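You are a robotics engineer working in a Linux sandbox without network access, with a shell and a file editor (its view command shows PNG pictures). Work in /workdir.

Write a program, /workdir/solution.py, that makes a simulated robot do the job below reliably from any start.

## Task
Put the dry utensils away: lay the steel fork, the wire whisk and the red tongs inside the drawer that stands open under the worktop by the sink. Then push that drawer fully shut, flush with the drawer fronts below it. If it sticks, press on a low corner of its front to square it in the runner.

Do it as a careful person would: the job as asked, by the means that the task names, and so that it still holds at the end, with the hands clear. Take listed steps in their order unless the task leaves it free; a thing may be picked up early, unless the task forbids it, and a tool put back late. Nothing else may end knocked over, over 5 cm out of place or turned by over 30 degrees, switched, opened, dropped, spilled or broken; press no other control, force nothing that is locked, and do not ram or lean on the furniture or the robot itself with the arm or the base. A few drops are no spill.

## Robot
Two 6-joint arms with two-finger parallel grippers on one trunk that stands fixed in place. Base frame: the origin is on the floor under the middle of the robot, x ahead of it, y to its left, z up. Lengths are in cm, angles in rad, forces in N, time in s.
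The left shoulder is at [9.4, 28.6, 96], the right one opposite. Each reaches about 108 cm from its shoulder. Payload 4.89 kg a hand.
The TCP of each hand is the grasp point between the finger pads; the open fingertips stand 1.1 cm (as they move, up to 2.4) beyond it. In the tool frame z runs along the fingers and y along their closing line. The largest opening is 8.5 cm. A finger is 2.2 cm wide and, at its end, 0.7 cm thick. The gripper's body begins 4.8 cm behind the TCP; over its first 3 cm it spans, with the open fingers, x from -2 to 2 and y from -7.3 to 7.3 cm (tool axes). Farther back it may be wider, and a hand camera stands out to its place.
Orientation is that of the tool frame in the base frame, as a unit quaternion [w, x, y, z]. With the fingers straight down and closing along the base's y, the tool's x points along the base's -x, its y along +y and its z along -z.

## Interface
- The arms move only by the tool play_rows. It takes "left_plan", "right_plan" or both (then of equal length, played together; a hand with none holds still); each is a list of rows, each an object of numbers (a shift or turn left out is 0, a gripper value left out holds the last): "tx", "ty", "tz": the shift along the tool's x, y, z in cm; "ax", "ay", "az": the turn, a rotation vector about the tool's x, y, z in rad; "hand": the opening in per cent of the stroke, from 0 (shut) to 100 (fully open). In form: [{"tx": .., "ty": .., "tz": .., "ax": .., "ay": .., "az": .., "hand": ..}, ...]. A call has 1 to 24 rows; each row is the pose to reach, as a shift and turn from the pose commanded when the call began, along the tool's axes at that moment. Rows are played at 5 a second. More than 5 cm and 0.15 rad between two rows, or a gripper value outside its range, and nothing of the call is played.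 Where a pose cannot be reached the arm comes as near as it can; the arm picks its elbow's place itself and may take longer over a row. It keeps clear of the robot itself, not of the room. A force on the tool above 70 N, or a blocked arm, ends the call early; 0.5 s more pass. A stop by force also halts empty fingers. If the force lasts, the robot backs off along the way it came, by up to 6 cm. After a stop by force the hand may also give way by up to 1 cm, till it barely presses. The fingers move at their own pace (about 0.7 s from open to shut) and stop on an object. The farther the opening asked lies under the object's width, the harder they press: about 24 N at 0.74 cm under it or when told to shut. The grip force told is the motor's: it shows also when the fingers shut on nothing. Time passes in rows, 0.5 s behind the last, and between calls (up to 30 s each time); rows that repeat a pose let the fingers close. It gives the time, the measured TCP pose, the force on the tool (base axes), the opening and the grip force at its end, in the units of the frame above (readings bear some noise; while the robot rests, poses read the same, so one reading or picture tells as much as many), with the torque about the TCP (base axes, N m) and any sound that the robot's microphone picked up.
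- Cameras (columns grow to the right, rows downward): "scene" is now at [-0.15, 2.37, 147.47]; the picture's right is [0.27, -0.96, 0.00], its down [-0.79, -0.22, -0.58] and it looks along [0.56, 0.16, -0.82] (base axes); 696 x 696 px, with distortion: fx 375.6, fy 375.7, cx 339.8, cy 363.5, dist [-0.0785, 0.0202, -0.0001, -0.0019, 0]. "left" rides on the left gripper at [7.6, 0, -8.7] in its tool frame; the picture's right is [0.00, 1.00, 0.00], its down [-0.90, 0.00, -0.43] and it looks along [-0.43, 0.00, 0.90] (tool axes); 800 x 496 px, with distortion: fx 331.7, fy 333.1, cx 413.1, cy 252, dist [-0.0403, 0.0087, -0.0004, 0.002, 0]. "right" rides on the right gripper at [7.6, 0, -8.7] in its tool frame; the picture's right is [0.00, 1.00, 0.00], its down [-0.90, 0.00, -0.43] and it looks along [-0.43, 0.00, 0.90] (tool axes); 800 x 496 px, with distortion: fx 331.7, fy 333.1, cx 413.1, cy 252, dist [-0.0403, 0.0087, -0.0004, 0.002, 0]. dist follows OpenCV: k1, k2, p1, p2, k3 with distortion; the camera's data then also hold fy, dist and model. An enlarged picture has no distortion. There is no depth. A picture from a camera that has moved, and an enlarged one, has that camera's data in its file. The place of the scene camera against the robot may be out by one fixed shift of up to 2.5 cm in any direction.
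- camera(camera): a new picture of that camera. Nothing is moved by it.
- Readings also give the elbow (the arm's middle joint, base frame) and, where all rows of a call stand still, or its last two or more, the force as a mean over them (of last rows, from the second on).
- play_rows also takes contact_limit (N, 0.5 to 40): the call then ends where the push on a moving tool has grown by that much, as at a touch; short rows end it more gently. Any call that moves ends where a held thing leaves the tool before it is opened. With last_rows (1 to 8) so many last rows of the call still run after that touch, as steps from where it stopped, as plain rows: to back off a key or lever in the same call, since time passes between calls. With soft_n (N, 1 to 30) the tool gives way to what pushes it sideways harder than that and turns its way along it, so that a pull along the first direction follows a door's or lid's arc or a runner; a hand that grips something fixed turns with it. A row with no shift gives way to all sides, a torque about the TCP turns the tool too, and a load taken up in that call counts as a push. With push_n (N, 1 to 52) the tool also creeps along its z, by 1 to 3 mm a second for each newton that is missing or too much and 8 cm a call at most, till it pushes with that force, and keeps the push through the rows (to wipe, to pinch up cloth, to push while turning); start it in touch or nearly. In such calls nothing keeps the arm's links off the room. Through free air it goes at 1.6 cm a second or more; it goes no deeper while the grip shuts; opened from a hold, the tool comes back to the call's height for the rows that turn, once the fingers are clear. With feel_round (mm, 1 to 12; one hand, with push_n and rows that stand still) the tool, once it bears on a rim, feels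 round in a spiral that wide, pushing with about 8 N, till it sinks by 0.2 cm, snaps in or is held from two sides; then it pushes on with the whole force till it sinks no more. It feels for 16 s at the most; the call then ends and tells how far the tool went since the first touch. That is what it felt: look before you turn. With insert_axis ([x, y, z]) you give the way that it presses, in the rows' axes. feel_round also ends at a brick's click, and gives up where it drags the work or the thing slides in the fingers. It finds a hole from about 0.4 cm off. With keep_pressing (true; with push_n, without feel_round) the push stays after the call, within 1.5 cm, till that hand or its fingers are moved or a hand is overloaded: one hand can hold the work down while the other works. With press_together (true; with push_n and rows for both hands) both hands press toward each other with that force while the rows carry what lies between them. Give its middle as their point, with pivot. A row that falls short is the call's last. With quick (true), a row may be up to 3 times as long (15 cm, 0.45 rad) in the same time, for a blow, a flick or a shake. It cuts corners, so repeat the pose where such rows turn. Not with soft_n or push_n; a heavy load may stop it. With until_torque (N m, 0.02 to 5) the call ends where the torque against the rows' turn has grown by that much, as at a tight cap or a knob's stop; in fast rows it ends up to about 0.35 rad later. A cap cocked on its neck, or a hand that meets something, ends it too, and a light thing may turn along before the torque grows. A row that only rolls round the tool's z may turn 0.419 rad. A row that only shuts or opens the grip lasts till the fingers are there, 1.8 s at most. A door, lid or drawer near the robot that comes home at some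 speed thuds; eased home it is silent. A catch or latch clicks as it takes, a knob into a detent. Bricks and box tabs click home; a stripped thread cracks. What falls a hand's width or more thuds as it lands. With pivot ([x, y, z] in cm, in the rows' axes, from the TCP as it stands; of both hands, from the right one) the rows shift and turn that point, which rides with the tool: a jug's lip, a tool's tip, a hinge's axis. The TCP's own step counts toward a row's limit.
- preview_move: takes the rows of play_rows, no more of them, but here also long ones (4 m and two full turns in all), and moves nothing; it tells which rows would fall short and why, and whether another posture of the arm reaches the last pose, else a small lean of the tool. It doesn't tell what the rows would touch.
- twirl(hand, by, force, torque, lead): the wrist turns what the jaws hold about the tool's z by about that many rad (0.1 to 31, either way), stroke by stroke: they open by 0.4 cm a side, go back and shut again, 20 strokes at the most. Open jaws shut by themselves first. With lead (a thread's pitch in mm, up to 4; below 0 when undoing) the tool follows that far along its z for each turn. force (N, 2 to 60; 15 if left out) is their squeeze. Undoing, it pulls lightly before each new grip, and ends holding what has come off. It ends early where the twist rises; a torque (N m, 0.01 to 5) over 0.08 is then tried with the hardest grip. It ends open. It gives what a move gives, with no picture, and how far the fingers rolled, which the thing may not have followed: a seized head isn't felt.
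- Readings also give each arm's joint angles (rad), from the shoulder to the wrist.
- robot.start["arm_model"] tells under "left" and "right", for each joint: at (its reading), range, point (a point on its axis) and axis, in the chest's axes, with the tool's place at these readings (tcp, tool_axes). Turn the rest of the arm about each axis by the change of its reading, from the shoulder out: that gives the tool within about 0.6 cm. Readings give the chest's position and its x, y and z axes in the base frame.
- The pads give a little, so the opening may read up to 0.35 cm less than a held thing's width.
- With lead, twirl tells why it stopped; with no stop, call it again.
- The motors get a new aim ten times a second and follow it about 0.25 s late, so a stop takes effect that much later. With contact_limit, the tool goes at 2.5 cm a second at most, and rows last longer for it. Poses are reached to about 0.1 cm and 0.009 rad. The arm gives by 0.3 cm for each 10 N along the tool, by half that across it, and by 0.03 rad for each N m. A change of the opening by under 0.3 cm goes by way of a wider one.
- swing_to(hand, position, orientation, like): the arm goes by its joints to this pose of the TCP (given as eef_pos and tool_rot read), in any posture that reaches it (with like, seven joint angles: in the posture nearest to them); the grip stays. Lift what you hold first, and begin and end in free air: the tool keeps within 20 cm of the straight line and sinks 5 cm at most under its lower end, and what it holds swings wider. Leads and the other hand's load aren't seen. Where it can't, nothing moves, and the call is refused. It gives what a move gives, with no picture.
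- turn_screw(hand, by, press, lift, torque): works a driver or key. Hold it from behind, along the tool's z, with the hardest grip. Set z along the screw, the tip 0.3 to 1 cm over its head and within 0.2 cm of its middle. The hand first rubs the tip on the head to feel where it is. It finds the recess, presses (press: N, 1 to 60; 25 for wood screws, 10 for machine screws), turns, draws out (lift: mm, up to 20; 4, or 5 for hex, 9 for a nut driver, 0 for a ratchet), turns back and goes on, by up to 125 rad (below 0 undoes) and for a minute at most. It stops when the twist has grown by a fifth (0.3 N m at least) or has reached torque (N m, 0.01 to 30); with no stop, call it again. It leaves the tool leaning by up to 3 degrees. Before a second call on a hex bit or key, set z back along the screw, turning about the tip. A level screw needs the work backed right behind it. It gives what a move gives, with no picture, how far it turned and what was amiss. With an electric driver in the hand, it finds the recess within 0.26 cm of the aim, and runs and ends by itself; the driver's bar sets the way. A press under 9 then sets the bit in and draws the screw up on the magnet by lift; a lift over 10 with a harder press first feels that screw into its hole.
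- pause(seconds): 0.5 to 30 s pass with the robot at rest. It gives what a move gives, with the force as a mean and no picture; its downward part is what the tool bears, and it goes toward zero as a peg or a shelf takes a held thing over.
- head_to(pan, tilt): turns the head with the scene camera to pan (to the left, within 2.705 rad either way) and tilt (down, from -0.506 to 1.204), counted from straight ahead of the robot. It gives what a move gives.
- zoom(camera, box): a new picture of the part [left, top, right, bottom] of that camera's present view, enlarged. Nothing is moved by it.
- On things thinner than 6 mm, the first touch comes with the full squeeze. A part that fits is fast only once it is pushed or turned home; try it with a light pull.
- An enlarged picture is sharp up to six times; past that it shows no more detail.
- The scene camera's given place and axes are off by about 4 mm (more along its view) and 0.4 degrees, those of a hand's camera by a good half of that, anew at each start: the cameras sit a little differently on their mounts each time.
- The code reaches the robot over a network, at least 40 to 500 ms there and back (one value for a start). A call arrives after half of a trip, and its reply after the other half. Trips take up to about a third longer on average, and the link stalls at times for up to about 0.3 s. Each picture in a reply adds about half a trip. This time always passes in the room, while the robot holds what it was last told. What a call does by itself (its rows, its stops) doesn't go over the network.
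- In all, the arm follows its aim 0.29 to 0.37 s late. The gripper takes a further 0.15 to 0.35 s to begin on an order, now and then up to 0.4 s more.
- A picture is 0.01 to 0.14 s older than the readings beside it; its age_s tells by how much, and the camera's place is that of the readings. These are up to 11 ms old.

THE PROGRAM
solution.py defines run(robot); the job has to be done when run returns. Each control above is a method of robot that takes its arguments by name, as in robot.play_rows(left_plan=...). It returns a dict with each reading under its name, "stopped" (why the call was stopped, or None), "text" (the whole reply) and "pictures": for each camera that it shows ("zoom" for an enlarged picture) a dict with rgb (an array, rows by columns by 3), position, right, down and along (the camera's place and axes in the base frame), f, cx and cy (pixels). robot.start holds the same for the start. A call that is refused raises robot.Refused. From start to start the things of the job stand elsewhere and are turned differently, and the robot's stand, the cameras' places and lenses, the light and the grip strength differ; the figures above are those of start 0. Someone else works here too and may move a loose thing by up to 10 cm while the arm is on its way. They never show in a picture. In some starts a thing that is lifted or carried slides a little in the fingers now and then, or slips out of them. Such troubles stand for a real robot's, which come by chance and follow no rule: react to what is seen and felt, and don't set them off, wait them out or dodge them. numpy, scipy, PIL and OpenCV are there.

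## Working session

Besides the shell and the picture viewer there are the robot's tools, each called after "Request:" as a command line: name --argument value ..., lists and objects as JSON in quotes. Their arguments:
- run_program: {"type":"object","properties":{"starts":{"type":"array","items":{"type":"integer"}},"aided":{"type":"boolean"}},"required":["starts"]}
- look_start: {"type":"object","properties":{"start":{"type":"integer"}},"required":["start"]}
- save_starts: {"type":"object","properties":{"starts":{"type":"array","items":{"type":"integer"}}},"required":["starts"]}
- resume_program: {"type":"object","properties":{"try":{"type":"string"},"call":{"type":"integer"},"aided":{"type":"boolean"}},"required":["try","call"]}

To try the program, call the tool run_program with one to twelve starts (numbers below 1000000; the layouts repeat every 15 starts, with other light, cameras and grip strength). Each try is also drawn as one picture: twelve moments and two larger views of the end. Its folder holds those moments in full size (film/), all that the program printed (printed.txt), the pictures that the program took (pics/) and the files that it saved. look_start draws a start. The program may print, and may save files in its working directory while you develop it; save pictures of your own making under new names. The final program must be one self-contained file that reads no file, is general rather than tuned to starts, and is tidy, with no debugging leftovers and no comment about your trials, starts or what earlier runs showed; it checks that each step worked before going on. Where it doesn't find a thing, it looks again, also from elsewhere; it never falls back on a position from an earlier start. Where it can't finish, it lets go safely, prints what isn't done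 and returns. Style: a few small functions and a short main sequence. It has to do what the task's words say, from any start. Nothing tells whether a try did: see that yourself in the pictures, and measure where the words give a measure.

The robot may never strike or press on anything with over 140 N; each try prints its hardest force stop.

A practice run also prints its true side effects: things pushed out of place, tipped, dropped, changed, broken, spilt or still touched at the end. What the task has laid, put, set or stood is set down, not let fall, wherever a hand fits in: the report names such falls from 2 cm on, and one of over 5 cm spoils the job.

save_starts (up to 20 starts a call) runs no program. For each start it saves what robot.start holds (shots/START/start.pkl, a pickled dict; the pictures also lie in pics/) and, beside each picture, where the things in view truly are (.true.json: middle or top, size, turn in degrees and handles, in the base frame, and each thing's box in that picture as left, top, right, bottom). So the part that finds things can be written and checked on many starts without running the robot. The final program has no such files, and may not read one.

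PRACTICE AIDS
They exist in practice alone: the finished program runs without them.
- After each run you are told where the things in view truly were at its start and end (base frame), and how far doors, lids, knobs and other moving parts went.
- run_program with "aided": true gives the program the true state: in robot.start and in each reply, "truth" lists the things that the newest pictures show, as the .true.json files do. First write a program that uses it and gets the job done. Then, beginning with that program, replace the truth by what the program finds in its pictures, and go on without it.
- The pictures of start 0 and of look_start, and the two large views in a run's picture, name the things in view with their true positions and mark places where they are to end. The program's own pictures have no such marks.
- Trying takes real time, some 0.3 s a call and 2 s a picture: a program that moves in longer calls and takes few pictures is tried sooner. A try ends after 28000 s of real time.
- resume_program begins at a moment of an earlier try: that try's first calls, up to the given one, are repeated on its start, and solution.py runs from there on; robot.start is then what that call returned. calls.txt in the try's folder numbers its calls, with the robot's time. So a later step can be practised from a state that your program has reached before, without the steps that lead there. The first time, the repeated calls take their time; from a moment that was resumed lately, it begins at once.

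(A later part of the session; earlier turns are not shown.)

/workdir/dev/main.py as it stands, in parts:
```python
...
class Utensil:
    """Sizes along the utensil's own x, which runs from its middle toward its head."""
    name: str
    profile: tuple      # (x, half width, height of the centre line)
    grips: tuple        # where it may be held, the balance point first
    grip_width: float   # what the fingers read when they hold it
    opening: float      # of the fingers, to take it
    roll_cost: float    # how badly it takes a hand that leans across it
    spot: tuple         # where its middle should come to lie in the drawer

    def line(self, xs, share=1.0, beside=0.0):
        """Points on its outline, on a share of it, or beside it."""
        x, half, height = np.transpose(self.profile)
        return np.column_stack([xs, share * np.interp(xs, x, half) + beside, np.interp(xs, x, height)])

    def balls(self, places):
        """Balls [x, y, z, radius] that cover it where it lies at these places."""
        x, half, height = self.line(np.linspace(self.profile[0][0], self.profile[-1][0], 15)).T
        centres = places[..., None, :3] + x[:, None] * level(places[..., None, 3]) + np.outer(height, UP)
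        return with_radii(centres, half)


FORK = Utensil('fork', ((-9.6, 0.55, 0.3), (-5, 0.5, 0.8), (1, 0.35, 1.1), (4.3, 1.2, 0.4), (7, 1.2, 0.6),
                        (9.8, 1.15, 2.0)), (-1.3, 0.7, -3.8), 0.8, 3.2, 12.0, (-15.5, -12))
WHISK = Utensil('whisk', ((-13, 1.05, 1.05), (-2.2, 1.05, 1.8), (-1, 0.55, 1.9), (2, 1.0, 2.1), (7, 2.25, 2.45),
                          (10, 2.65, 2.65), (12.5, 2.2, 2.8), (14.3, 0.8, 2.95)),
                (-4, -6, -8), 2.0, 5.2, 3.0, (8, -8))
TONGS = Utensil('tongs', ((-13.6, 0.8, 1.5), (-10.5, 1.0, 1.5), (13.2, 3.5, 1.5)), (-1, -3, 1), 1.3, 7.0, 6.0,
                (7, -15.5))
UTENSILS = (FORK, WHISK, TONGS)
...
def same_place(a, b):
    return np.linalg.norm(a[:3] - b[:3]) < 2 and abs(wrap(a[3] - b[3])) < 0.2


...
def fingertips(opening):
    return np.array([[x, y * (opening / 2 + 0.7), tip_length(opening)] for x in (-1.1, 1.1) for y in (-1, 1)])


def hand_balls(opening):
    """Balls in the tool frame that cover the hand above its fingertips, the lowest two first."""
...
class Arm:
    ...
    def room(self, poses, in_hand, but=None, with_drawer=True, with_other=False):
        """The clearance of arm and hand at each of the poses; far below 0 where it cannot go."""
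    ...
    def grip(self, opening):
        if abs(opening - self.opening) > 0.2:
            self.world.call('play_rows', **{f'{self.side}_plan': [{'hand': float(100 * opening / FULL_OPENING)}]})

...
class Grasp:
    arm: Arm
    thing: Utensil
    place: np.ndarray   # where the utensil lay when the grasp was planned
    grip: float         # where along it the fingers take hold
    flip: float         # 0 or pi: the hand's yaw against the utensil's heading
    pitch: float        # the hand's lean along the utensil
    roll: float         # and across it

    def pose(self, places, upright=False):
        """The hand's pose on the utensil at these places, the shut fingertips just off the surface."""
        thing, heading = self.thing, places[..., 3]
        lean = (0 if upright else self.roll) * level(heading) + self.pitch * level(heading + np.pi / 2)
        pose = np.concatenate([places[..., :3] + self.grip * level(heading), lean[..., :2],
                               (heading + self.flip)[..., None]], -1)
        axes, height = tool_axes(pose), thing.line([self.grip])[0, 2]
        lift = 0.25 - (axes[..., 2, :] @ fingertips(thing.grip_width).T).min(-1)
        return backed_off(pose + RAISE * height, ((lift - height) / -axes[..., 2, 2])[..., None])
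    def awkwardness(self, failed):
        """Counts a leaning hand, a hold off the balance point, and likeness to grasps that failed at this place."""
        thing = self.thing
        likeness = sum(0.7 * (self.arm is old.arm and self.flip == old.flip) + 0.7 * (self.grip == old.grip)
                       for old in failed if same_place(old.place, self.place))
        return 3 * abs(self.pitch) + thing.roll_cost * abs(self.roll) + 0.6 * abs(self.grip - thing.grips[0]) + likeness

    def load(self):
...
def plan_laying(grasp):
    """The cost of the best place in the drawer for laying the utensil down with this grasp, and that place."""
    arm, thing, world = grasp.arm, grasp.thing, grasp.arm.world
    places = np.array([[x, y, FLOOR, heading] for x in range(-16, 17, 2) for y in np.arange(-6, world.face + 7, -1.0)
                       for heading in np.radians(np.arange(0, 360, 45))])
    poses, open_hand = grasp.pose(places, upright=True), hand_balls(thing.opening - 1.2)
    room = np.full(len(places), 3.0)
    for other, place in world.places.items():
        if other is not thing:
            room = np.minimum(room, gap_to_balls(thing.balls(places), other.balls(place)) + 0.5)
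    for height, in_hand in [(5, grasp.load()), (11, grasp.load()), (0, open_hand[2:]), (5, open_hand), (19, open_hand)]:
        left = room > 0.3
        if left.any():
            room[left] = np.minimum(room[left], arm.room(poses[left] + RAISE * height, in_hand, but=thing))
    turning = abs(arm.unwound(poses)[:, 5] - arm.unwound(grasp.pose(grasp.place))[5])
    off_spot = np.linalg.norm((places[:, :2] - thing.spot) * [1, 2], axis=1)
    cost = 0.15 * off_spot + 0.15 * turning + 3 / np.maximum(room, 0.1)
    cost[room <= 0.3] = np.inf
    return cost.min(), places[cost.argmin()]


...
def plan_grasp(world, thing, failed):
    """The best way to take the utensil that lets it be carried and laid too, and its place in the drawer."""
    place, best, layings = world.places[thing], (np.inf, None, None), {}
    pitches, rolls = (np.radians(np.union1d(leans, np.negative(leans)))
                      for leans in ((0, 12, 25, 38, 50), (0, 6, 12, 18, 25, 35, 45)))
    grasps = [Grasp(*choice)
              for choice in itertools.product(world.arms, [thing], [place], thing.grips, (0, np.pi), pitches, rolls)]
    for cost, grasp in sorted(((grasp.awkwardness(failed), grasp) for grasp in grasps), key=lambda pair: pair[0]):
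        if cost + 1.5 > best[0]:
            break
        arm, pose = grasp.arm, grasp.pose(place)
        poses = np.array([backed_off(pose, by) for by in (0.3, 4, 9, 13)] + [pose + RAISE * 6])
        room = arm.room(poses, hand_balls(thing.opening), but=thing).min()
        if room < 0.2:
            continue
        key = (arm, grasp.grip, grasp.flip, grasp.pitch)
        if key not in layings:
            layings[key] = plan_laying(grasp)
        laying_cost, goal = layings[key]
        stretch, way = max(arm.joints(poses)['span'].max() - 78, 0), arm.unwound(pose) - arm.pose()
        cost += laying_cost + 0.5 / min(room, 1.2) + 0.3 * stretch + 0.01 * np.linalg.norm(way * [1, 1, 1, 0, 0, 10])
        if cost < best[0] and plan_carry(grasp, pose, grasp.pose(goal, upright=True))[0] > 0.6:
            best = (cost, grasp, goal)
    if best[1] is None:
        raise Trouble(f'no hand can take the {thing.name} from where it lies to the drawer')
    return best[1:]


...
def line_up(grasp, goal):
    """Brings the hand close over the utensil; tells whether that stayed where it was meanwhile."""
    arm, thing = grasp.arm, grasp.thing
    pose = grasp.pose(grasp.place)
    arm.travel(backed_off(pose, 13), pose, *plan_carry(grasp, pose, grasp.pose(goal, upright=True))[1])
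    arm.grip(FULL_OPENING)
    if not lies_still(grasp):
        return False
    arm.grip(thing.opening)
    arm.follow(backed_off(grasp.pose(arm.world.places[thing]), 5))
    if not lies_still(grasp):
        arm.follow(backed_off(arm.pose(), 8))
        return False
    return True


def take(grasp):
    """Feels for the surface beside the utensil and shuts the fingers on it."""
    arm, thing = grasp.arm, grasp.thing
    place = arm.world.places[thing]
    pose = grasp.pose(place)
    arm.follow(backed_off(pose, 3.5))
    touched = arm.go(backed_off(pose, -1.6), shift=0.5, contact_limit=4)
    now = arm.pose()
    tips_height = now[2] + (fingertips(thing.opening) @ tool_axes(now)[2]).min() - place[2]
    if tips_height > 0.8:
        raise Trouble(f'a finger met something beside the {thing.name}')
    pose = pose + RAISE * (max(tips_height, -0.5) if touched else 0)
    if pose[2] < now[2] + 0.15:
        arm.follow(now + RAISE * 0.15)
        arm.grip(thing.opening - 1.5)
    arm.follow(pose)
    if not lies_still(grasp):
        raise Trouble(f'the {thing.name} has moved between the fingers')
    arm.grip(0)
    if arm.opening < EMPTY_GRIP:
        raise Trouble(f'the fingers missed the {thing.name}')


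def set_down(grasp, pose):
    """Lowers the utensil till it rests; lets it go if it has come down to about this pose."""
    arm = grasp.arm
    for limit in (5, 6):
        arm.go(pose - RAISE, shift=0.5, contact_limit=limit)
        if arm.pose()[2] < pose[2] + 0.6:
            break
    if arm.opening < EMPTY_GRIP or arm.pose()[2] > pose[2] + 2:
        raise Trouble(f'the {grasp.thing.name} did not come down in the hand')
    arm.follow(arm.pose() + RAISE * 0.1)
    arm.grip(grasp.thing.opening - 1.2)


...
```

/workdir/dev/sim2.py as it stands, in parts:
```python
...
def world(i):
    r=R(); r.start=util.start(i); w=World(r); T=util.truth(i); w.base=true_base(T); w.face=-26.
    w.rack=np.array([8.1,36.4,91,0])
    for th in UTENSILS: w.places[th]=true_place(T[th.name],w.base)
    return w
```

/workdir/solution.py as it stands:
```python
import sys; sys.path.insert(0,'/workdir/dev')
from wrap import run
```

```bash
cd /workdir; cp dev/main.py solution.py; python -c "import ast;ast.parse(open('solution.py').read())"; awk 'length>120' solution.py | wc -l; cat dev/wrap.py; cat dev/digest.py
```

```text
0
"""dev wrapper: logs scores against the truth; the control never uses the truth"""
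import sys,pickle,time,numpy as np
import main
from main import *
np.set_printoptions(suppress=True,linewidth=200,precision=1)
LOG=open('log.txt','w'); DATA=[]; S={'truth':{}, 'n':0}
def log(*a): print(*a,file=LOG,flush=True)
def true_place(t,base):
    p=from_frame(base,np.array(t['centre'],float)); h=np.radians(t['yaw'])+base[3]
    if t['name']=='tongs': p=p-1.5*level(np.array(h+np.pi/2))
    return np.array([p[0],p[1],p[2],wrap(h)])
def true_base(T):
    d=T['top sink drawer']; yaw=np.radians(T['top sink drawer inside']['yaw'])
    o=np.array([*d['handles'][0][:2],0])+level(np.array(yaw+np.pi/2))*(d['now']-.2)
    return np.array([*(turn(-yaw)@-o),-yaw])
_call=World.call
def call(self,control,**a):
    S['w']=self
    r=_call(self,control,**a); S['n']+=1
    if r.get('pictures'):
        S['truth']={t['name']:t for t in r.get('truth',[]) or []}
        if 'base' not in S and 'top sink drawer' in S['truth'] and 'top sink drawer inside' in S['truth']: S['base']=true_base(S['truth'])
        for k,p in r['pictures'].items(): log(S['n'],'t=%.0f'%self.readings['clock'],control,a.get('camera'),'eye',from_frame(self.base,p['position']))
    short=[l for l in r['text'].split('\n') if 'out of reach' in l]
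    if short: log(S['n'],'SHORT',short[0][:200])
    heard=[l for l in r['text'].split('\n') if 'heard' in l]
    if r.get('stopped') or heard: log(S['n'],'t=%.0f'%self.readings['clock'],'  stop:',str(r.get('stopped')).replace('the force on the tool changed by as much as was asked','TOUCH').split(';')[0][11:80],heard,[x.pose() for x in self.arms if x.side+'_plan' in a])
    return r
World.call=call
_match=Layer.match
def match(self,pattern,area,*a,**k):
    t0=time.process_time(); s,p=_match(self,pattern,area,*a,**k)
    name=getattr(self,'name','other'); err=''
    w=S['w']
    if name in S['truth']:
        tp=true_place(S['truth'][name],w.base); d=into_frame(tp,p[:3])
        err='true %s err %.1f %.1f %.0fdeg'%(tp[:3],d[0],d[1],np.degrees(wrap(p[3]-tp[3])))
    log('    match',name,'%.2f'%s,p[:3],round(np.degrees(p[3])),err,'%.1fs'%(time.process_time()-t0))
    return s,p
Layer.match=match
_lf=main.layer_for
def layer_for(w,p,t,z):
    L=_lf(w,p,t,z); L.name=t.name; return L
main.layer_for=layer_for
_pic=Arm.picture
def picture(self,of=None):
    p=_pic(self,of); w=self.world
    DATA.append(dict(n=S['n'],data={k:v for k,v in p.data.items()},clear=np.packbits(p.clear>0),base=w.base.copy(),face=w.face,rack=w.rack,truth=S['truth'],places={t.name:v for t,v in w.places.items()},pose=self.pose(),opening=self.opening,side=self.side))
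    return p
Arm.picture=picture
def logged(name,show=lambda r:''):
    f=getattr(main,name)
    def g(*a,**k):
        log(S['n'],'>',name,*[x.name for x in a if isinstance(x,Utensil)])
        try: r=f(*a,**k)
        except Trouble as t: log(S['n'],'<',name,'TROUBLE',t); raise
        log(S['n'],'<',name,show(r)); return r
    setattr(main,name,g)
logged('find_drawer',lambda r:'base %s face %.1f true %s'%(S['w'].base*[1,1,1,57.3],S['w'].face,S.get('base',np.zeros(4))*[1,1,1,57.3]))
logged('fit_drawer',str)
logged('plan_grasp',lambda r:'%s at %.1f flip %.0f pitch %.0f roll %.0f goal %s'%(r[0].arm.side,r[0].grip,r[0].flip,np.degrees(r[0].pitch),np.degrees(r[0].roll),r[1]*[1,1,1,57.3]))
logged('get_ready_to_push',lambda r:'%s %s'%(r[0].side,r[1][0]))
logged('take',lambda r:str([round(a.opening,2) for a in S['w'].arms]))
for n in ('lay','survey','clear_hands'): logged(n)
for n in ('push','touch'): logged(n,lambda r:'%.2f'%r)
def run(robot):
    try: main.run(robot)
    finally:
        log('end',S['n'],S['w'].readings['clock'])
        for d in DATA: d['data']['rgb']=cv2.imencode('.png',d['data']['rgb'])[1]
        pickle.dump(DATA,open('data.pkl','wb'))
import sys,glob,re
for f in sorted(glob.glob('/workdir/runs/'+sys.argv[1]+'/log.txt')):
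    L=open(f).read().split('\n'); out=[]
    for l in L:
        m=re.match(r'\s+match (\w+) ([\d.]+) .*?(?:err (\S+) (\S+) (\S+)deg)? [\d.]+s',l)
        if m:
            n,s=m[1],float(m[2]); ok=m[3] and abs(float(m[3]))<2.5 and abs(float(m[4]))<1.2 and abs(float(m[5]))<12
            if n=='other': out.append('%.2f'%s)
            elif ok: out.append(n[0]+'%.2f'%s if s<.72 else n[0])
            elif s>.5: out.append('!%s%.2f'%(n[0],s)+('' if m[3] else '?'))
        elif 'TROUBLE' in l or 'SHORT' in l: out.append('\n   ['+l[:110]+']')
        elif '< plan_grasp' in l: out.append('<'+re.sub(r'\s+',' ',l.split('plan_grasp ')[1]).replace('pitch ','p').replace('roll ','r').replace('flip ','f').split(' goal')[0]+'>')
        elif '< push' in l or l.startswith('end'): out.append(l.split('< ')[-1])
        elif 'heard' in l and 'click' not in l: out.append('('+l.split()[0]+' '+re.search(r"heard: ([^']*)",l)[1]+')')
        elif 'stop:' in l and 'TOUCH' not in l and 'None' not in l: out.append('{'+l[:80]+'}')
    print(f.split('/')[3],' '.join(out))
```

Request:
run_program --starts '[41,42,52]'

```text
start 41: the program ran to its end; ended at 194 s after 92 calls; force stops 0; side effects: none; picture: runs/016_start41/film.png
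truly, at the start (base frame, cm): fork middle [51.9, 48.1, 92.1], turned -56.0 degrees; top sink drawer inside top [59.2, 11.3, 76.8], turned -45.0 degrees; whisk middle [68.9, 12.7, 93.7], turned -66.0 degrees; tongs middle [46.4, 31.6, 92.3], turned -13.0 degrees; top sink drawer middle [54.5, 6.6, 78.7], slid to 30.0 (shut 0.0, open 47.5); sponge middle [58.0, 62.2, 92.6]; dish brush middle [74.2, 60.1, 93.0], turned 25.0 degrees; washing-up liquid middle [69.3, 76.4, 102.2], turned -45.0 degrees; dish rack middle [89.8, 30.4, 97.3], turned -45.0 degrees
truly, at the end (base frame, cm): fork middle [61.3, 33.4, 77.8], turned -90.0 degrees; whisk middle [78.5, 19.8, 79.4], turned -44.0 degrees; tongs middle [74.7, 13.5, 78.2], turned 135.0 degrees; top sink drawer middle [75.7, 27.9, 78.7], slid to -0.0 (shut 0.0, open 47.5); second sink drawer middle [75.7, 27.9, 64.1], slid to -0.0 (shut 0.0, open 47.5)
truly, parts that move: top sink drawer slides from 0 (shut) to 475 (open) mm: 300 at the start, -0 to 300 on the way, -0 at the end; second sink drawer slides from 0 (shut) to 475 (open) mm: 0 at the start, 0 to 0 on the way, -0 at the end; third sink drawer slides from 0 (shut) to 475 (open) mm: 0 at the start, 0 to 0 on the way, 0 at the end
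The drawer is shut.

start 42: the program ran to its end; ended at 232 s after 109 calls; force stops 0; side effects: none; picture: runs/016_start42/film.png
truly, at the start (base frame, cm): fork middle [76.5, 2.4, 92.1], turned 56.0 degrees; top sink drawer inside top [54.9, -28.9, 76.8], turned -90.0 degrees; whisk middle [65.2, -33.8, 93.7], turned -72.0 degrees; tongs middle [60.8, 5.8, 92.5], turned -92.0 degrees; top sink drawer middle [48.3, -28.9, 78.7], slid to 30.0 (shut 0.0, open 47.5)
truly, at the end (base frame, cm): fork middle [71.9, -14.5, 77.8], turned 45.0 degrees; whisk middle [74.3, -36.8, 79.3], turned -85.0 degrees; top sink drawer middle [78.3, -28.9, 78.7], slid to -0.0 (shut 0.0, open 47.5); second sink drawer middle [78.3, -28.9, 64.1], slid to -0.0 (shut 0.0, open 47.5); third sink drawer middle [78.3, -28.9, 49.6], slid to 0.0 (shut 0.0, open 47.5)
truly, parts that move: top sink drawer slides from 0 (shut) to 475 (open) mm: 300 at the start, -0 to 300 on the way, -0 at the end; second sink drawer slides from 0 (shut) to 475 (open) mm: 0 at the start, 0 to 0 on the way, -0 at the end; third sink drawer slides from 0 (shut) to 475 (open) mm: 0 at the start, 0 to 0 on the way, 0 at the end
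Looking again, because the right hand was held up: stopped in row 3 (right hand): the held thing left the tool; the commanded pose is now the measured one.
The drawer is shut.

start 52: the program ran to its end; ended at 206 s after 89 calls; force stops 0; side effects: none; picture: runs/016_start52/film.png
truly, at the start (base frame, cm): fork middle [67.2, -6.4, 92.1], turned 8.0 degrees; top sink drawer inside top [49.9, -23.9, 76.8], turned -90.0 degrees; whisk middle [55.5, -32.1, 93.7], turned -102.0 degrees; tongs middle [58.5, 12.2, 92.7], turned -93.0 degrees; top sink drawer middle [43.3, -23.9, 78.7], slid to 30.0 (shut 0.0, open 47.5)
truly, at the end (base frame, cm): fork middle [67.1, -9.9, 77.8], turned 45.0 degrees; whisk middle [71.1, -31.7, 79.2], turned -91.0 degrees; tongs middle [62.7, -32.8, 78.2], turned 90.0 degrees; top sink drawer middle [73.3, -23.9, 78.7], slid to -0.0 (shut 0.0, open 47.5); second sink drawer middle [73.3, -23.9, 64.1], slid to -0.0 (shut 0.0, open 47.5)
truly, parts that move: top sink drawer slides from 0 (shut) to 475 (open) mm: 300 at the start, 0 to 300 on the way, -0 at the end; second sink drawer slides from 0 (shut) to 475 (open) mm: 0 at the start, 0 to 0 on the way, -0 at the end; third sink drawer slides from 0 (shut) to 475 (open) mm: 0 at the start, 0 to 0 on the way, 0 at the end
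The drawer is shut.
```

View /workdir/runs/016_start42/film.png

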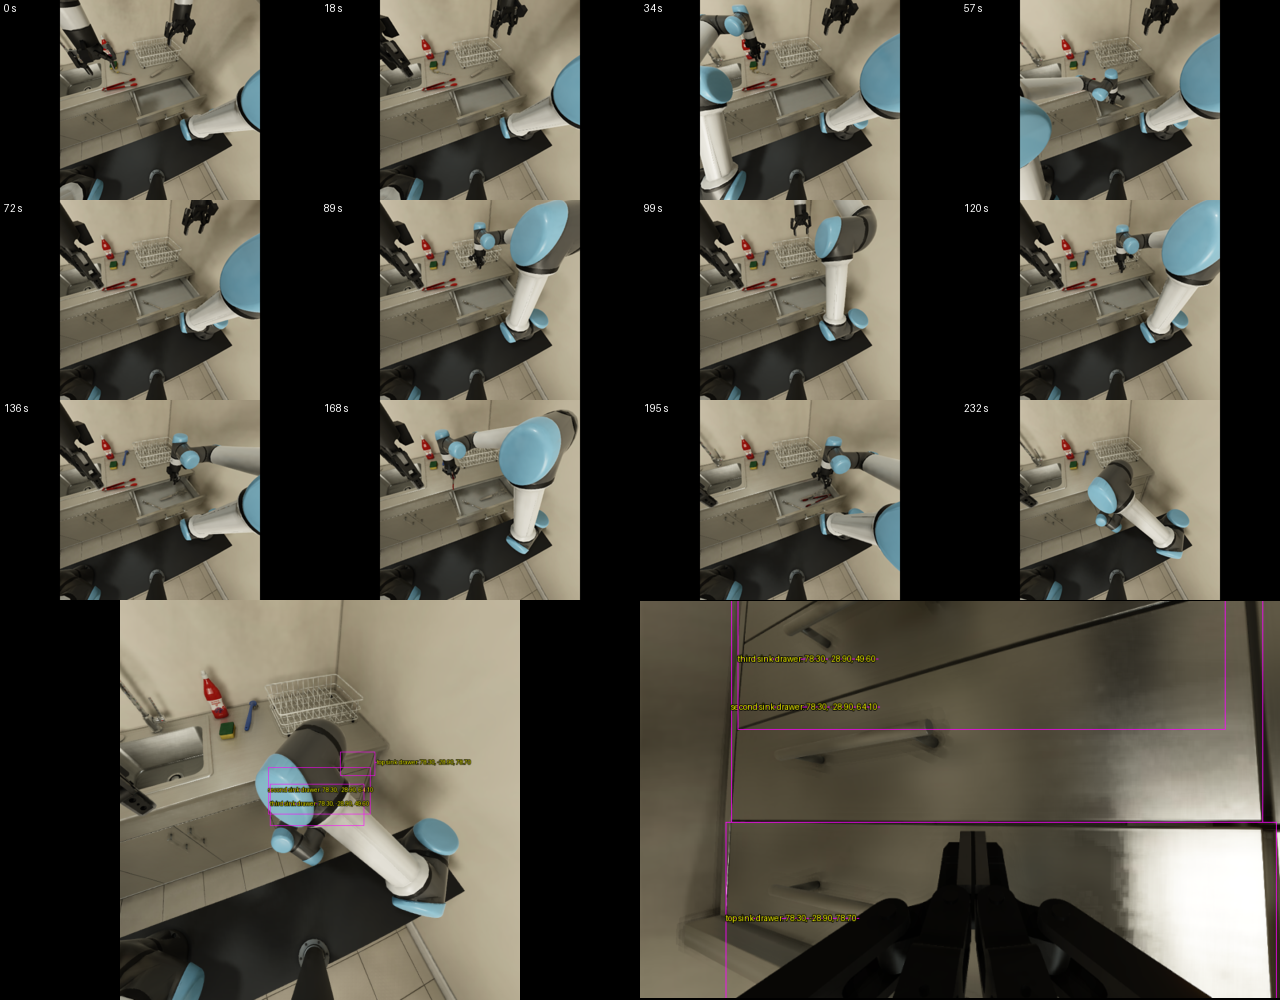

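```bash
cd /workdir/runs/016_start42; ls; ls pics film; cut -c1-150 calls.txt | sed -n 40,110p
```

```text
calls.txt
film
film.png
pics
printed.txt
solution.py
film:
00_0s.png
01_18s.png
02_34s.png
03_57s.png
04_72s.png
05_89s.png
06_99s.png
07_120s.png
08_136s.png
09_168s.png
10_195s.png
11_232s.png

pics:
000_left.json
000_left.png
000_right.json
000_right.png
000_scene.json
000_scene.png
003_scene.json
003_scene.png
006_zoom.json
006_zoom.png
009_zoom.json
009_zoom.png
011_zoom.json
011_zoom.png
015_zoom.json
015_zoom.png
019_left.json
019_left.png
023_left.json
023_left.png
028_left.json
028_left.png
042_left.json
042_left.png
046_right.json
046_right.png
050_right.json
050_right.png
055_right.json
055_right.png
067_zoom.json
067_zoom.png
070_right.json
070_right.png
073_right.json
073_right.png
078_right.json
078_right.png
092_right.json
092_right.png
095_right.json
095_right.png
098_right.json
098_right.png
103_right.json
103_right.png
117_right.json
117_right.png
40 79.1 s camera
41 80.6 s play_rows
42 83.4 s play_rows
43 84.4 s play_rows
44 84.5 s camera
45 87.2 s play_rows
46 88.5 s play_rows
47 90.3 s play_rows
48 91.4 s play_rows
49 93.0 s play_rows
50 94.1 s play_rows
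51 97.7 s play_rows
52 99.3 s play_rows
53 99.4 s zoom
54 106.1 s play_rows
55 106.3 s camera
56 108.3 s play_rows
57 109.5 s play_rows
58 109.6 s camera
59 111.1 s play_rows
60 113.9 s play_rows
61 114.9 s play_rows
62 115.0 s camera
63 117.5 s play_rows
64 118.9 s play_rows
65 120.0 s play_rows
66 122.2 s play_rows
67 129.0 s play_rows
68 131.8 s play_rows
69 132.8 s play_rows
70 134.3 s play_rows
71 136.1 s play_rows
72 137.8 s play_rows
73 138.0 s camera
74 148.4 s play_rows
75 148.5 s camera
76 150.9 s play_rows
77 152.3 s play_rows
78 152.4 s camera
79 153.6 s play_rows
80 156.6 s play_rows
81 157.5 s play_rows
82 157.6 s camera
83 161.2 s play_rows
84 162.6 s play_rows
85 168.1 s play_rows
86 172.5 s play_rows
87 175.8 s play_rows
88 182.7 s play_rows
89 185.5 s play_rows
90 186.5 s play_rows
91 188.0 s play_rows
92 190.0 s play_rows
93 191.5 s play_rows
94 191.7 s camera
95 194.9 s play_rows
96 197.9 s play_rows
97 199.9 s play_rows
98 201.8 s play_rows
99 209.0 s play_rows
100 210.4 s play_rows
101 216.1 s play_rows
102 219.3 s play_rows
103 220.3 s play_rows
104 223.6 s play_rows
105 224.7 s play_rows
106 226.0 s play_rows
107 229.3 s play_rows
108 230.2 s play_rows
109 231.6 s play_rows
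```

View /workdir/runs/016_start42/film/10_195s.png

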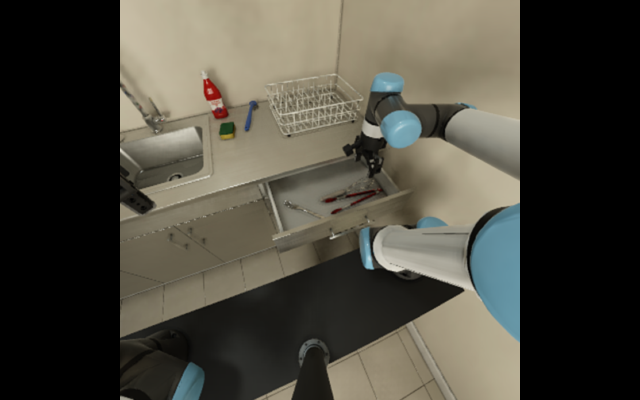

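```bash
cd /workdir/runs/015_start40; cat log.txt | cut -c1-220 | sed -n 1,110p
```

```text
0 > find_drawer
3 t=3 camera scene eye [  0.1   0.7 147.5]
3 > fit_drawer
    match other 0.80 [ 61.8 -22.7  84.4] -45  0.3s
3 < fit_drawer True
6 t=8 zoom right eye [ -8.3 -27.2 138.1]
6 > fit_drawer
    match other 0.91 [ -0.8 -26.3  84.4] 0  0.5s
6 < fit_drawer True
6 < find_drawer base [-58.9 -54.1   0.   45. ] face -26.2 true [-58.9 -53.6   0.   45. ]
8 t=11 zoom right eye [ -1.9  -5.2 127.9]
    match other 0.94 [  7.9  36.4 103.2] 0  0.1s
8 > survey
10 t=13 zoom right eye [  0.3 -12.6 120.6]
    match tongs 0.62 [-19.   14.2  91. ] -2 true [-21.5  14.4  92.5] err 2.5 -0.2 -3deg 0.2s
    match whisk 0.87 [ 4.1  3.6 91. ] -174 true [ 3.3  3.1 93.7] err -0.8 -0.4 2deg 0.7s
    match fork 0.33 [-18.8  19.5  91. ] -13 true [-25.9  21.   92.1] err -7.1 1.5 167deg 0.4s
13 t=20 zoom left eye [-39.    8.4 148.2]
    match tongs 0.96 [-22.   14.7  91. ] 0 true [-21.5  14.4  92.5] err -0.5 0.3 -1deg 0.4s
    match fork 0.82 [-25.9  21.2  91. ] 179 true [-25.9  21.   92.1] err -0.1 -0.2 -1deg 0.5s
13 < survey 
13 > plan_grasp fork
13 < plan_grasp left at -1.3 flip 3 pitch 0 roll 0 goal [-14.  -12.   76.8 135. ]
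15 t=27 camera left eye [-32.1  21.4 115.2]
    match fork 0.88 [-25.6  21.1  91. ] 179 true [-25.9  21.   92.1] err -0.3 -0.2 -1deg 0.2s
18 t=30 camera left eye [-31.8  21.3 107.3]
    match fork 0.92 [-25.6  21.1  91. ] 180 true [-25.4  20.9  92.1] err 0.2 -0.2 -0deg 0.2s
18 > take
20 t=34   stop: row 8 (left hand): TOUCH [] [array([-24.4,  21.1,  94.2,  -0. ,   0. ,  -0. ])]
20 < take TROUBLE a finger met something beside the fork
20 > clear_hands
21 < clear_hands 
21 > survey
24 t=41 zoom left eye [ -8.2  -1.2 130.8]
    match fork 0.64 [-19.  20.  91.] 177 true [-20.1  19.6  92.1] err -1.1 -0.4 -4deg 0.4s
26 t=44 zoom left eye [-39.1   8.4 148.2]
    match fork 0.90 [-20.4  19.7  91. ] -179 true [-20.1  19.6  92.1] err 0.3 -0.1 -0deg 0.5s
26 < survey 
26 > plan_grasp fork
26 < plan_grasp left at -1.3 flip 3 pitch 12 roll 0 goal [-14.  -12.   76.8 225. ]
28 t=52 camera left eye [-31.4  19.5 113.5]
    match fork 0.96 [-19.6  19.7  91. ] -180 true [-20.1  19.6  92.1] err -0.5 -0.1 -1deg 0.3s
31 t=56 camera left eye [-29.   19.7 105.5]
    match fork 0.95 [-19.8  19.7  91. ] -179 true [-20.1  19.6  92.1] err -0.3 -0.1 -0deg 0.2s
31 > take
33 t=59   stop: row 7 (left hand): TOUCH [] [array([-19.2,  19.6,  95.2,   0. ,  -0.2,   0. ])]
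33 < take TROUBLE a finger met something beside the fork
33 > clear_hands
34 < clear_hands 
34 > survey
37 t=65 zoom left eye [ -7.8  -0.8 130.8]
    match fork 0.60 [-19.   19.9  91. ] 178 true [-20.1  19.6  92.1] err -1.1 -0.3 -3deg 0.4s
39 t=69 zoom left eye [-39.4   8.3 148.1]
    match fork 0.91 [-20.4  19.7  91. ] -179 true [-20.1  19.6  92.1] err 0.3 -0.1 -0deg 0.5s
39 < survey 
39 > plan_grasp fork
39 < plan_grasp left at 0.7 flip 0 pitch 12 roll 0 goal [-14.  -12.   76.8 135. ]
41 t=77 camera left eye [-18.5  19.8 116.7]
    match fork 0.90 [-20.1  19.6  91. ] 180 true [-20.1  19.6  92.1] err 0.1 0.0 -1deg 0.3s
44 t=81 camera left eye [-16.8  19.4 108.6]
    match fork 0.89 [-20.2  19.4  91. ] -180 true [-20.1  19.6  92.1] err 0.2 0.2 -1deg 0.3s
44 > take
46 t=85   stop: row 8 (left hand): TOUCH [] [array([-21.5,  19.5,  94.8,  -0. ,  -0.2,   3.1])]
46 < take TROUBLE a finger met something beside the fork
46 > clear_hands
47 < clear_hands 
47 > survey
50 t=95 zoom right eye [ 12.5 -12.1 121.1]
    match fork 0.25 [-8.7  6.5 91. ] 174 true [-20.1  19.6  92.1] err -11.2 13.3 -7deg 0.4s
52 t=98 zoom right eye [-27.8 -20.6 112.7]
    match fork 0.52 [-50.   37.2  91. ] 97 true [-20.1  19.6  92.1] err 29.6 -18.1 -84deg 0.5s
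54 t=102 zoom right eye [  0.5 -14.2 128.9]
    match fork 0.55 [-21.5  19.5  91. ] -180 true [-20.1  19.6  92.1] err 1.4 0.1 -1deg 0.5s
56 t=104 zoom right eye [  2.3 -24.9 118. ]
    match fork 0.57 [-23.6  -3.3  76.8] 83 true [-20.1  19.6  92.1] err 3.9 22.9 -98deg 0.4s
58 t=106 zoom right eye [  0.  -12.4 120.7]
    match fork 0.27 [-1.6  5.8 91. ] -180 true [-20.1  19.6  92.1] err -18.2 14.1 -1deg 0.5s
62 t=115 zoom left eye [-39.2   8.2 148.3]
    match fork 0.92 [-20.4  19.8  91. ] -180 true [-20.1  19.6  92.1] err 0.3 -0.2 -1deg 0.5s
62 < survey 
62 > plan_grasp fork
62 < plan_grasp left at -1.3 flip 3 pitch 12 roll 0 goal [-14.  -12.   76.8 225. ]
64 t=123 camera left eye [-31.4  19.8 113. ]
    match fork 0.97 [-19.7  19.7  91. ] -179 true [-20.1  19.6  92.1] err -0.3 -0.1 -0deg 0.3s
67 t=126 camera left eye [-29.   19.4 105.5]
    match fork 0.92 [-19.9  19.7  91. ] -180 true [-20.1  19.6  92.1] err -0.1 -0.1 -1deg 0.2s
67 > take
69 t=131   stop: row 11 (left hand): TOUCH [] [array([-19. ,  19.9,  93.5,   0. ,  -0.2,   0. ])]
71 t=132 camera left eye [-28.2  19.8 100.7]
    match fork 0.90 [-19.9  19.7  91. ] -179 true [-20.1  19.6  92.1] err -0.2 -0.1 -0deg 0.2s
72 < take [0.85, 8.51]
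72 > lay
77 t=151   stop: row 10 (left hand): TOUCH [] [array([-13.3, -11.4,  79.5,   0.1,  -0.2,   0.8])]
81 < lay 
82 t=157 camera left eye [-19.9 -17.8 105.3]
    match fork 0.99 [-14.  -11.9  76.8] -135 true [-14.1 -12.1  77.8] err -0.2 -0.1 -0deg 0.2s
82 > plan_grasp whisk
82 < plan_grasp right at -4.0 flip 3 pitch 0 roll -12 goal [  8.  -10.   76.8 180. ]
85 t=168 camera right eye [  0.8  -1.6 115. ]
    match whisk 0.87 [ 3.7  3.  91. ] -175 true [ 3.3  3.1 93.7] err -0.5 0.1 1deg 0.4s
88 t=172 camera right eye [  0.5  -0.4 106.9]
    match whisk 0.79 [ 3.6  3.  91. ] -175 true [ 3.3  3.1 93.7] err -0.4 0.1 1deg 0.4s
88 > take
90 t=176   stop: row 11 (right hand): TOUCH [] [array([ 7.6,  3.1, 93.6,  0.2,  0. ,  0.1])]
92 t=177 camera right eye [  0.1   0.7 102.3]
    match whisk 0.78 [ 4.5  3.  91. ] -176 true [ 3.3  3.1 93.7] err -1.2 0.1 0deg 0.3s
93 < take [8.55, 1.98]
93 > lay
98 t=193   stop: row 10 (right hand): TOUCH [] [array([ 12. , -10. ,  79.7,   0. ,   0. ,   0. ])]
102 < lay 
```

```bash
cd /workdir/dev; cat look.py; export OMP_NUM_THREADS=1 OPENBLAS_NUM_THREADS=1; python look.py 015_start40:18,31,44,71
```

```text
import sys,pickle,numpy as np,cv2,util
from main import *
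def load(run):
    D=pickle.load(open(f'/workdir/runs/{run}/data.pkl','rb'))
    for d in D: d['data']['rgb']=cv2.imdecode(d['data']['rgb'],1)
    return D
def pic(d):
    return Picture(d['data'],d['base'],d['pose'][:3]+hand_outlines(d['opening'])@tool_axes(d['pose']).T)
def wld(d):
    w=World.__new__(World); w.base=d['base']; w.face=d['face']; w.rack=d['rack']; w.places={t:d['places'][t.name] for t in UTENSILS if t.name in d['places']}; return w
def draw(d):
    p=pic(d); im=p.rgb.copy(); im[p.clear==0]=im[p.clear==0]//2+np.uint8([0,0,100])
    for t,pl in wld(d).places.items():
        for q in p.pixels(from_frame(pl,np.vstack(PATTERNS[t])[:,:3])): cv2.circle(im,(int(q[0]),int(q[1])),1,(0,255,0),-1)
    cv2.putText(im,str(d['n']),(5,20),0,.7,(255,255,0),2)
    return im
if __name__=='__main__':
    ims=[]
    for a in sys.argv[1:]:
        run,ns=a.split(':'); D=load(run)
        ims+=[draw(d) for d in D if str(d['n']) in ns.split(',')]
    util.sheet(ims,2,'/tmp/o.png')
```

View /tmp/o.png

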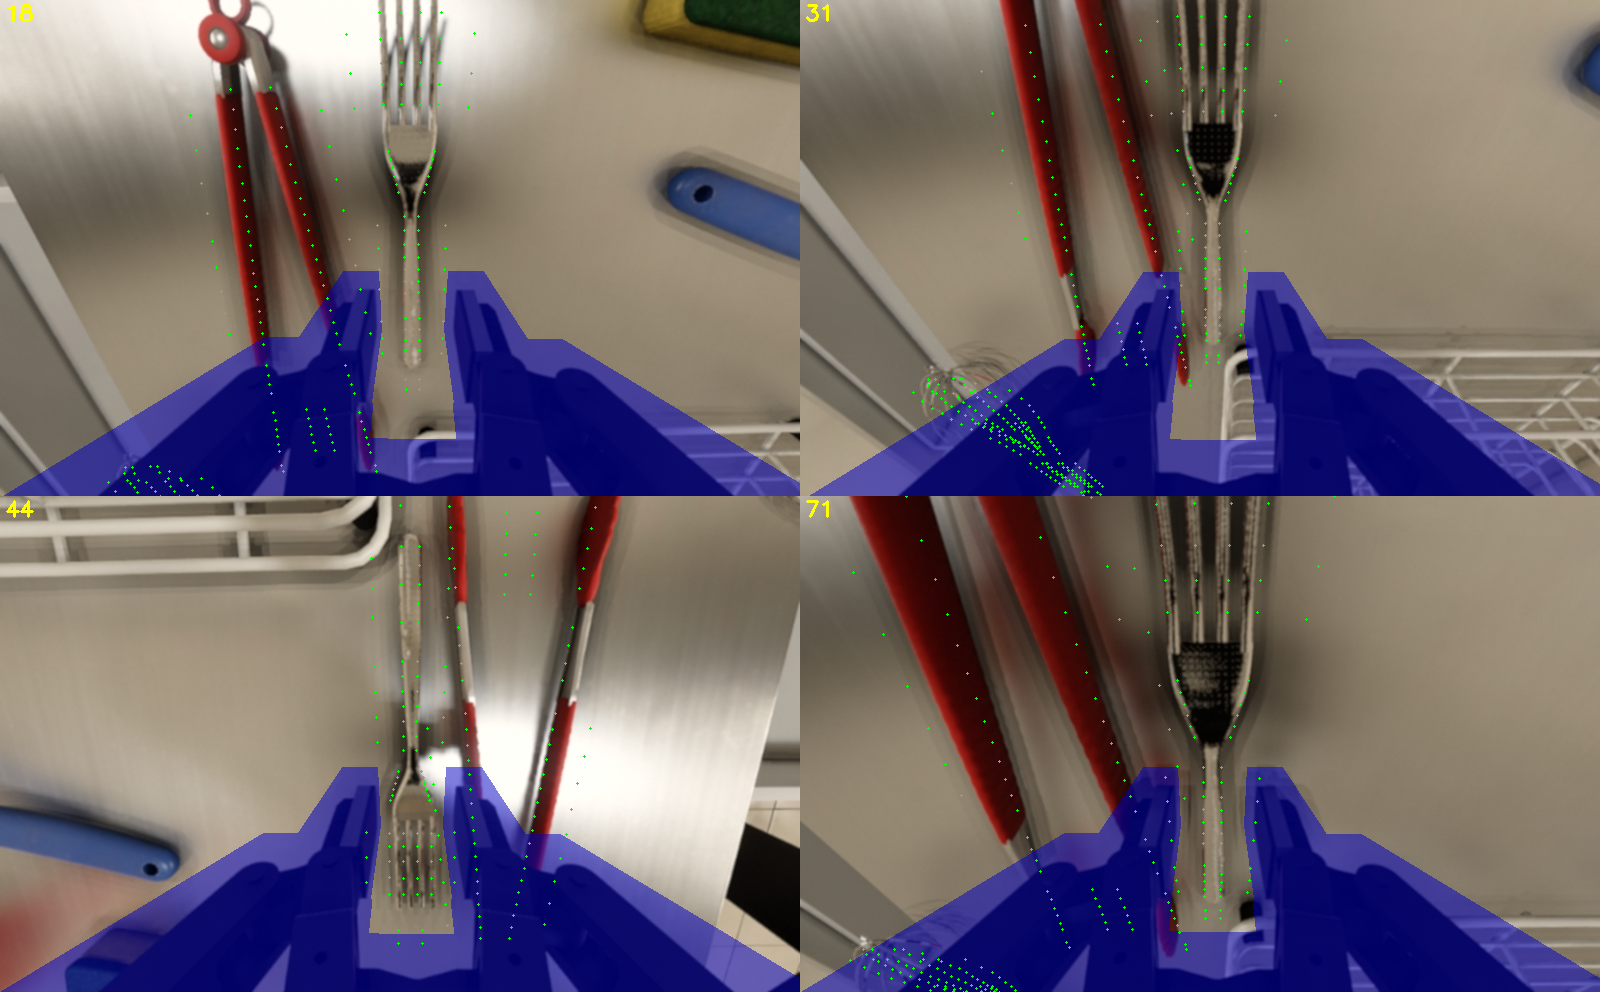

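```bash
cd /workdir/dev; cp main.py main_v1.py; python - <<'E'
s=open('main.py').read()
def rep(a,b,n=1):
    global s
    assert s.count(a)==n,(a,s.count(a))
    s=s.replace(a,b)
rep("    opening: float      # of the fingers, to take it\n","    wide: float         # the fingers' opening to take it\n    narrow: float       # to let it go, and to take it where there is little room\n")
rep("0.8, 3.2, 12.0, (-15.5, -12))","0.8, 3.2, 2.0, 12.0, (-15.5, -12))")
rep("2.0, 5.2, 3.0, (8, -8))","2.0, 5.2, 4.0, 3.0, (8, -8))")
rep("1.3, 7.0, 6.0,\n                (7, -15.5))","1.3, 7.0, 5.8,\n                6.0, (7, -15.5))")
rep("    roll: float         # and across it\n","    roll: float         # and across it\n    opening: float\n")
rep('''        """Counts a leaning hand, a hold off the balance point, and likeness to grasps that failed at this place."""
        thing = self.thing
        likeness = sum(0.7 * (self.arm is old.arm and self.flip == old.flip) + 0.7 * (self.grip == old.grip)
                       for old in failed if same_place(old.place, self.place))
        return 3 * abs(self.pitch) + thing.roll_cost * abs(self.roll) + 0.6 * abs(self.grip - thing.grips[0]) + likeness
''','''        """Counts a leaning hand, a narrow or unbalanced hold, and likeness to grasps that failed at this place."""
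        thing = self.thing
        likeness = sum(0.6 * sum([self.arm is old.arm and self.flip == old.flip, self.grip == old.grip,
                                  self.opening == old.opening]) for old in failed if same_place(old.place, self.place))
        return (3 * abs(self.pitch) + thing.roll_cost * abs(self.roll) + 0.6 * abs(self.grip - thing.grips[0])
                + 0.3 * (thing.wide - self.opening) + likeness)
''')
rep("hand_balls(thing.opening - 1.2)","hand_balls(thing.narrow)")
rep('''    grasps = [Grasp(*choice)
              for choice in itertools.product(world.arms, [thing], [place], thing.grips, (0, np.pi), pitches, rolls)]
''','''    grasps = [Grasp(arm, thing, place, *choice) for arm in world.arms
              for choice in itertools.product(thing.grips, (0, np.pi), pitches, rolls, (thing.wide, thing.narrow))]
''')
rep("arm.room(poses, hand_balls(thing.opening), but=thing)","arm.room(poses, hand_balls(grasp.opening), but=thing)")
rep("    arm.grip(thing.opening)\n","    arm.grip(grasp.opening)\n")
rep("fingertips(thing.opening) @","fingertips(grasp.opening) @")
rep("arm.grip(thing.opening - 1.5)","arm.grip(thing.narrow - 0.3)")
rep("arm.grip(grasp.thing.opening - 1.2)","arm.grip(grasp.thing.narrow)")
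open('main.py','w').write(s)
E
grep -n "thing.opening" main.py; awk 'length>120' main.py; sed -i "s/pitch %.0f roll %.0f goal %s'%(r\[0\].arm.side,r\[0\].grip,r\[0\].flip,np.degrees(r\[0\].pitch),np.degrees(r\[0\].roll),/pitch %.0f roll %.0f o%.1f goal %s'%(r[0].arm.side,r[0].grip,r[0].flip,np.degrees(r[0].pitch),np.degrees(r[0].roll),r[0].opening,/" wrap.py; grep -n "plan_grasp" wrap.py; cat t9.py; cat sim2.py; cat t14.py
```

```text
61:logged('plan_grasp',lambda r:'%s at %.1f flip %.0f pitch %.0f roll %.0f o%.1f goal %s'%(r[0].arm.side,r[0].grip,r[0].flip,np.degrees(r[0].pitch),np.degrees(r[0].roll),r[0].opening,r[1]*[1,1,1,57.3]))
from sim2 import *
from multiprocessing import Pool
def one(i):
    w=world(i); out='%2d '%i
    for th in UTENSILS:
        t=time.time()
        try:
            g,goal=plan_grasp(w,th,[]); p=g.pose(g.place); room,route=plan_carry(g,p,g.pose(goal,upright=True))
            out+='| %s %4.1f f%.0f p%3.0f r%3.0f -> %s turn %4.0f h%2.0f %.1fs '%(g.arm.side[0],g.grip,g.flip,np.degrees(g.pitch),np.degrees(g.roll),(goal[[0,1,3]]*[1,1,57.3]).round().astype(int),np.degrees(route[-1][5]-route[0][5]),route[0][2]-p[2],time.time()-t)
            w.places[th]=goal
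        except Trouble as e: out+='| NONE '
    return out
with Pool(2) as p: print('\n'.join(p.map(one,range(15))))
import sys,time,util,numpy as np
from main import *
np.set_printoptions(suppress=True,linewidth=200,precision=2)
class R: pass
def true_place(t,base):
    p=from_frame(base,np.array(t['centre'],float)); h=np.radians(t['yaw'])+base[3]
    if t['name']=='tongs': p=p-1.5*level(np.array(h+np.pi/2))
    return np.array([p[0],p[1],WORKTOP if p[2]>88 else FLOOR,wrap(h)])
def true_base(T):
    d=T['top sink drawer']; yaw=np.radians(T['top sink drawer inside']['yaw'])
    o=np.array([*d['handles'][0][:2],0])+level(np.array(yaw+np.pi/2))*(d['now']-.2)
    return np.array([*(turn(-yaw)@-o),-yaw])
def world(i):
    r=R(); r.start=util.start(i); w=World(r); T=util.truth(i); w.base=true_base(T); w.face=-26.
    w.rack=np.array([8.1,36.4,91,0])
    for th in UTENSILS: w.places[th]=true_place(T[th.name],w.base)
    return w
from sim2 import *
from multiprocessing import Pool
GO={FORK:np.array([-14,-12,FLOOR,2.36]),WHISK:np.array([8,-10,FLOOR,0.])}
def one(a):
    i,k,seed=a; rng=np.random.default_rng(a); w=world(i); th=UTENSILS[k]
    for t in UTENSILS[:k]: w.places[t]=GO[t]
    p0=w.places[th]
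    while 1:
        p=p0+np.array([*(rng.uniform(6,10)*level(np.array(rng.uniform(-.5,2))))[:2],0,rng.uniform(-.5,.5)]); b=th.balls(p)
        if p[1]<3 or b[:,0].max()>33 or b[:,1].min()<-3 or b[:,0].min()<-48: continue
        if gap_to_boxes(b,[[-RACK_X,RACK_X,-RACK_Y,RACK_Y,0,13]],w.rack)<.5: continue
        if any(gap_to_balls(b,o.balls(q))<.5 for o,q in w.places.items() if o is not th): continue
        break
    if (i,seed)==(2,0): p=np.array([18.6,11.8,91,-.09])
    w.places[th]=p; t=time.time()
    try:
        g,goal=plan_grasp(w,th,[]); q=g.pose(p); room,route=plan_carry(g,q,g.pose(goal,upright=True))
        return i,th.name,p,'%s %4.1f p%3.0f r%3.0f h%2.0f %s %.0fs'%(g.arm.side[0],g.grip,np.degrees(g.pitch),np.degrees(g.roll),route[0][2]-q[2],(goal[[0,1,3]]*[1,1,57.3]).round(),time.time()-t),abs(g.roll)>.45 or abs(g.pitch)>.5 or route[0][2]-q[2]>9 or g.grip!=th.grips[0]
    except Trouble: return i,th.name,p,'NONE',True
with Pool(2) as p: R=p.map(one,[(i,1,s) for i in (2,14,1,9,8,3) for s in range(8)],chunksize=1)
for r in R:
    if r[4]: print(r[0],r[1],(r[2][[0,1,3]]*[1,1,57.3]).round(),r[3])
print(len(R),sum(r[3]=='NONE' for r in R))
```

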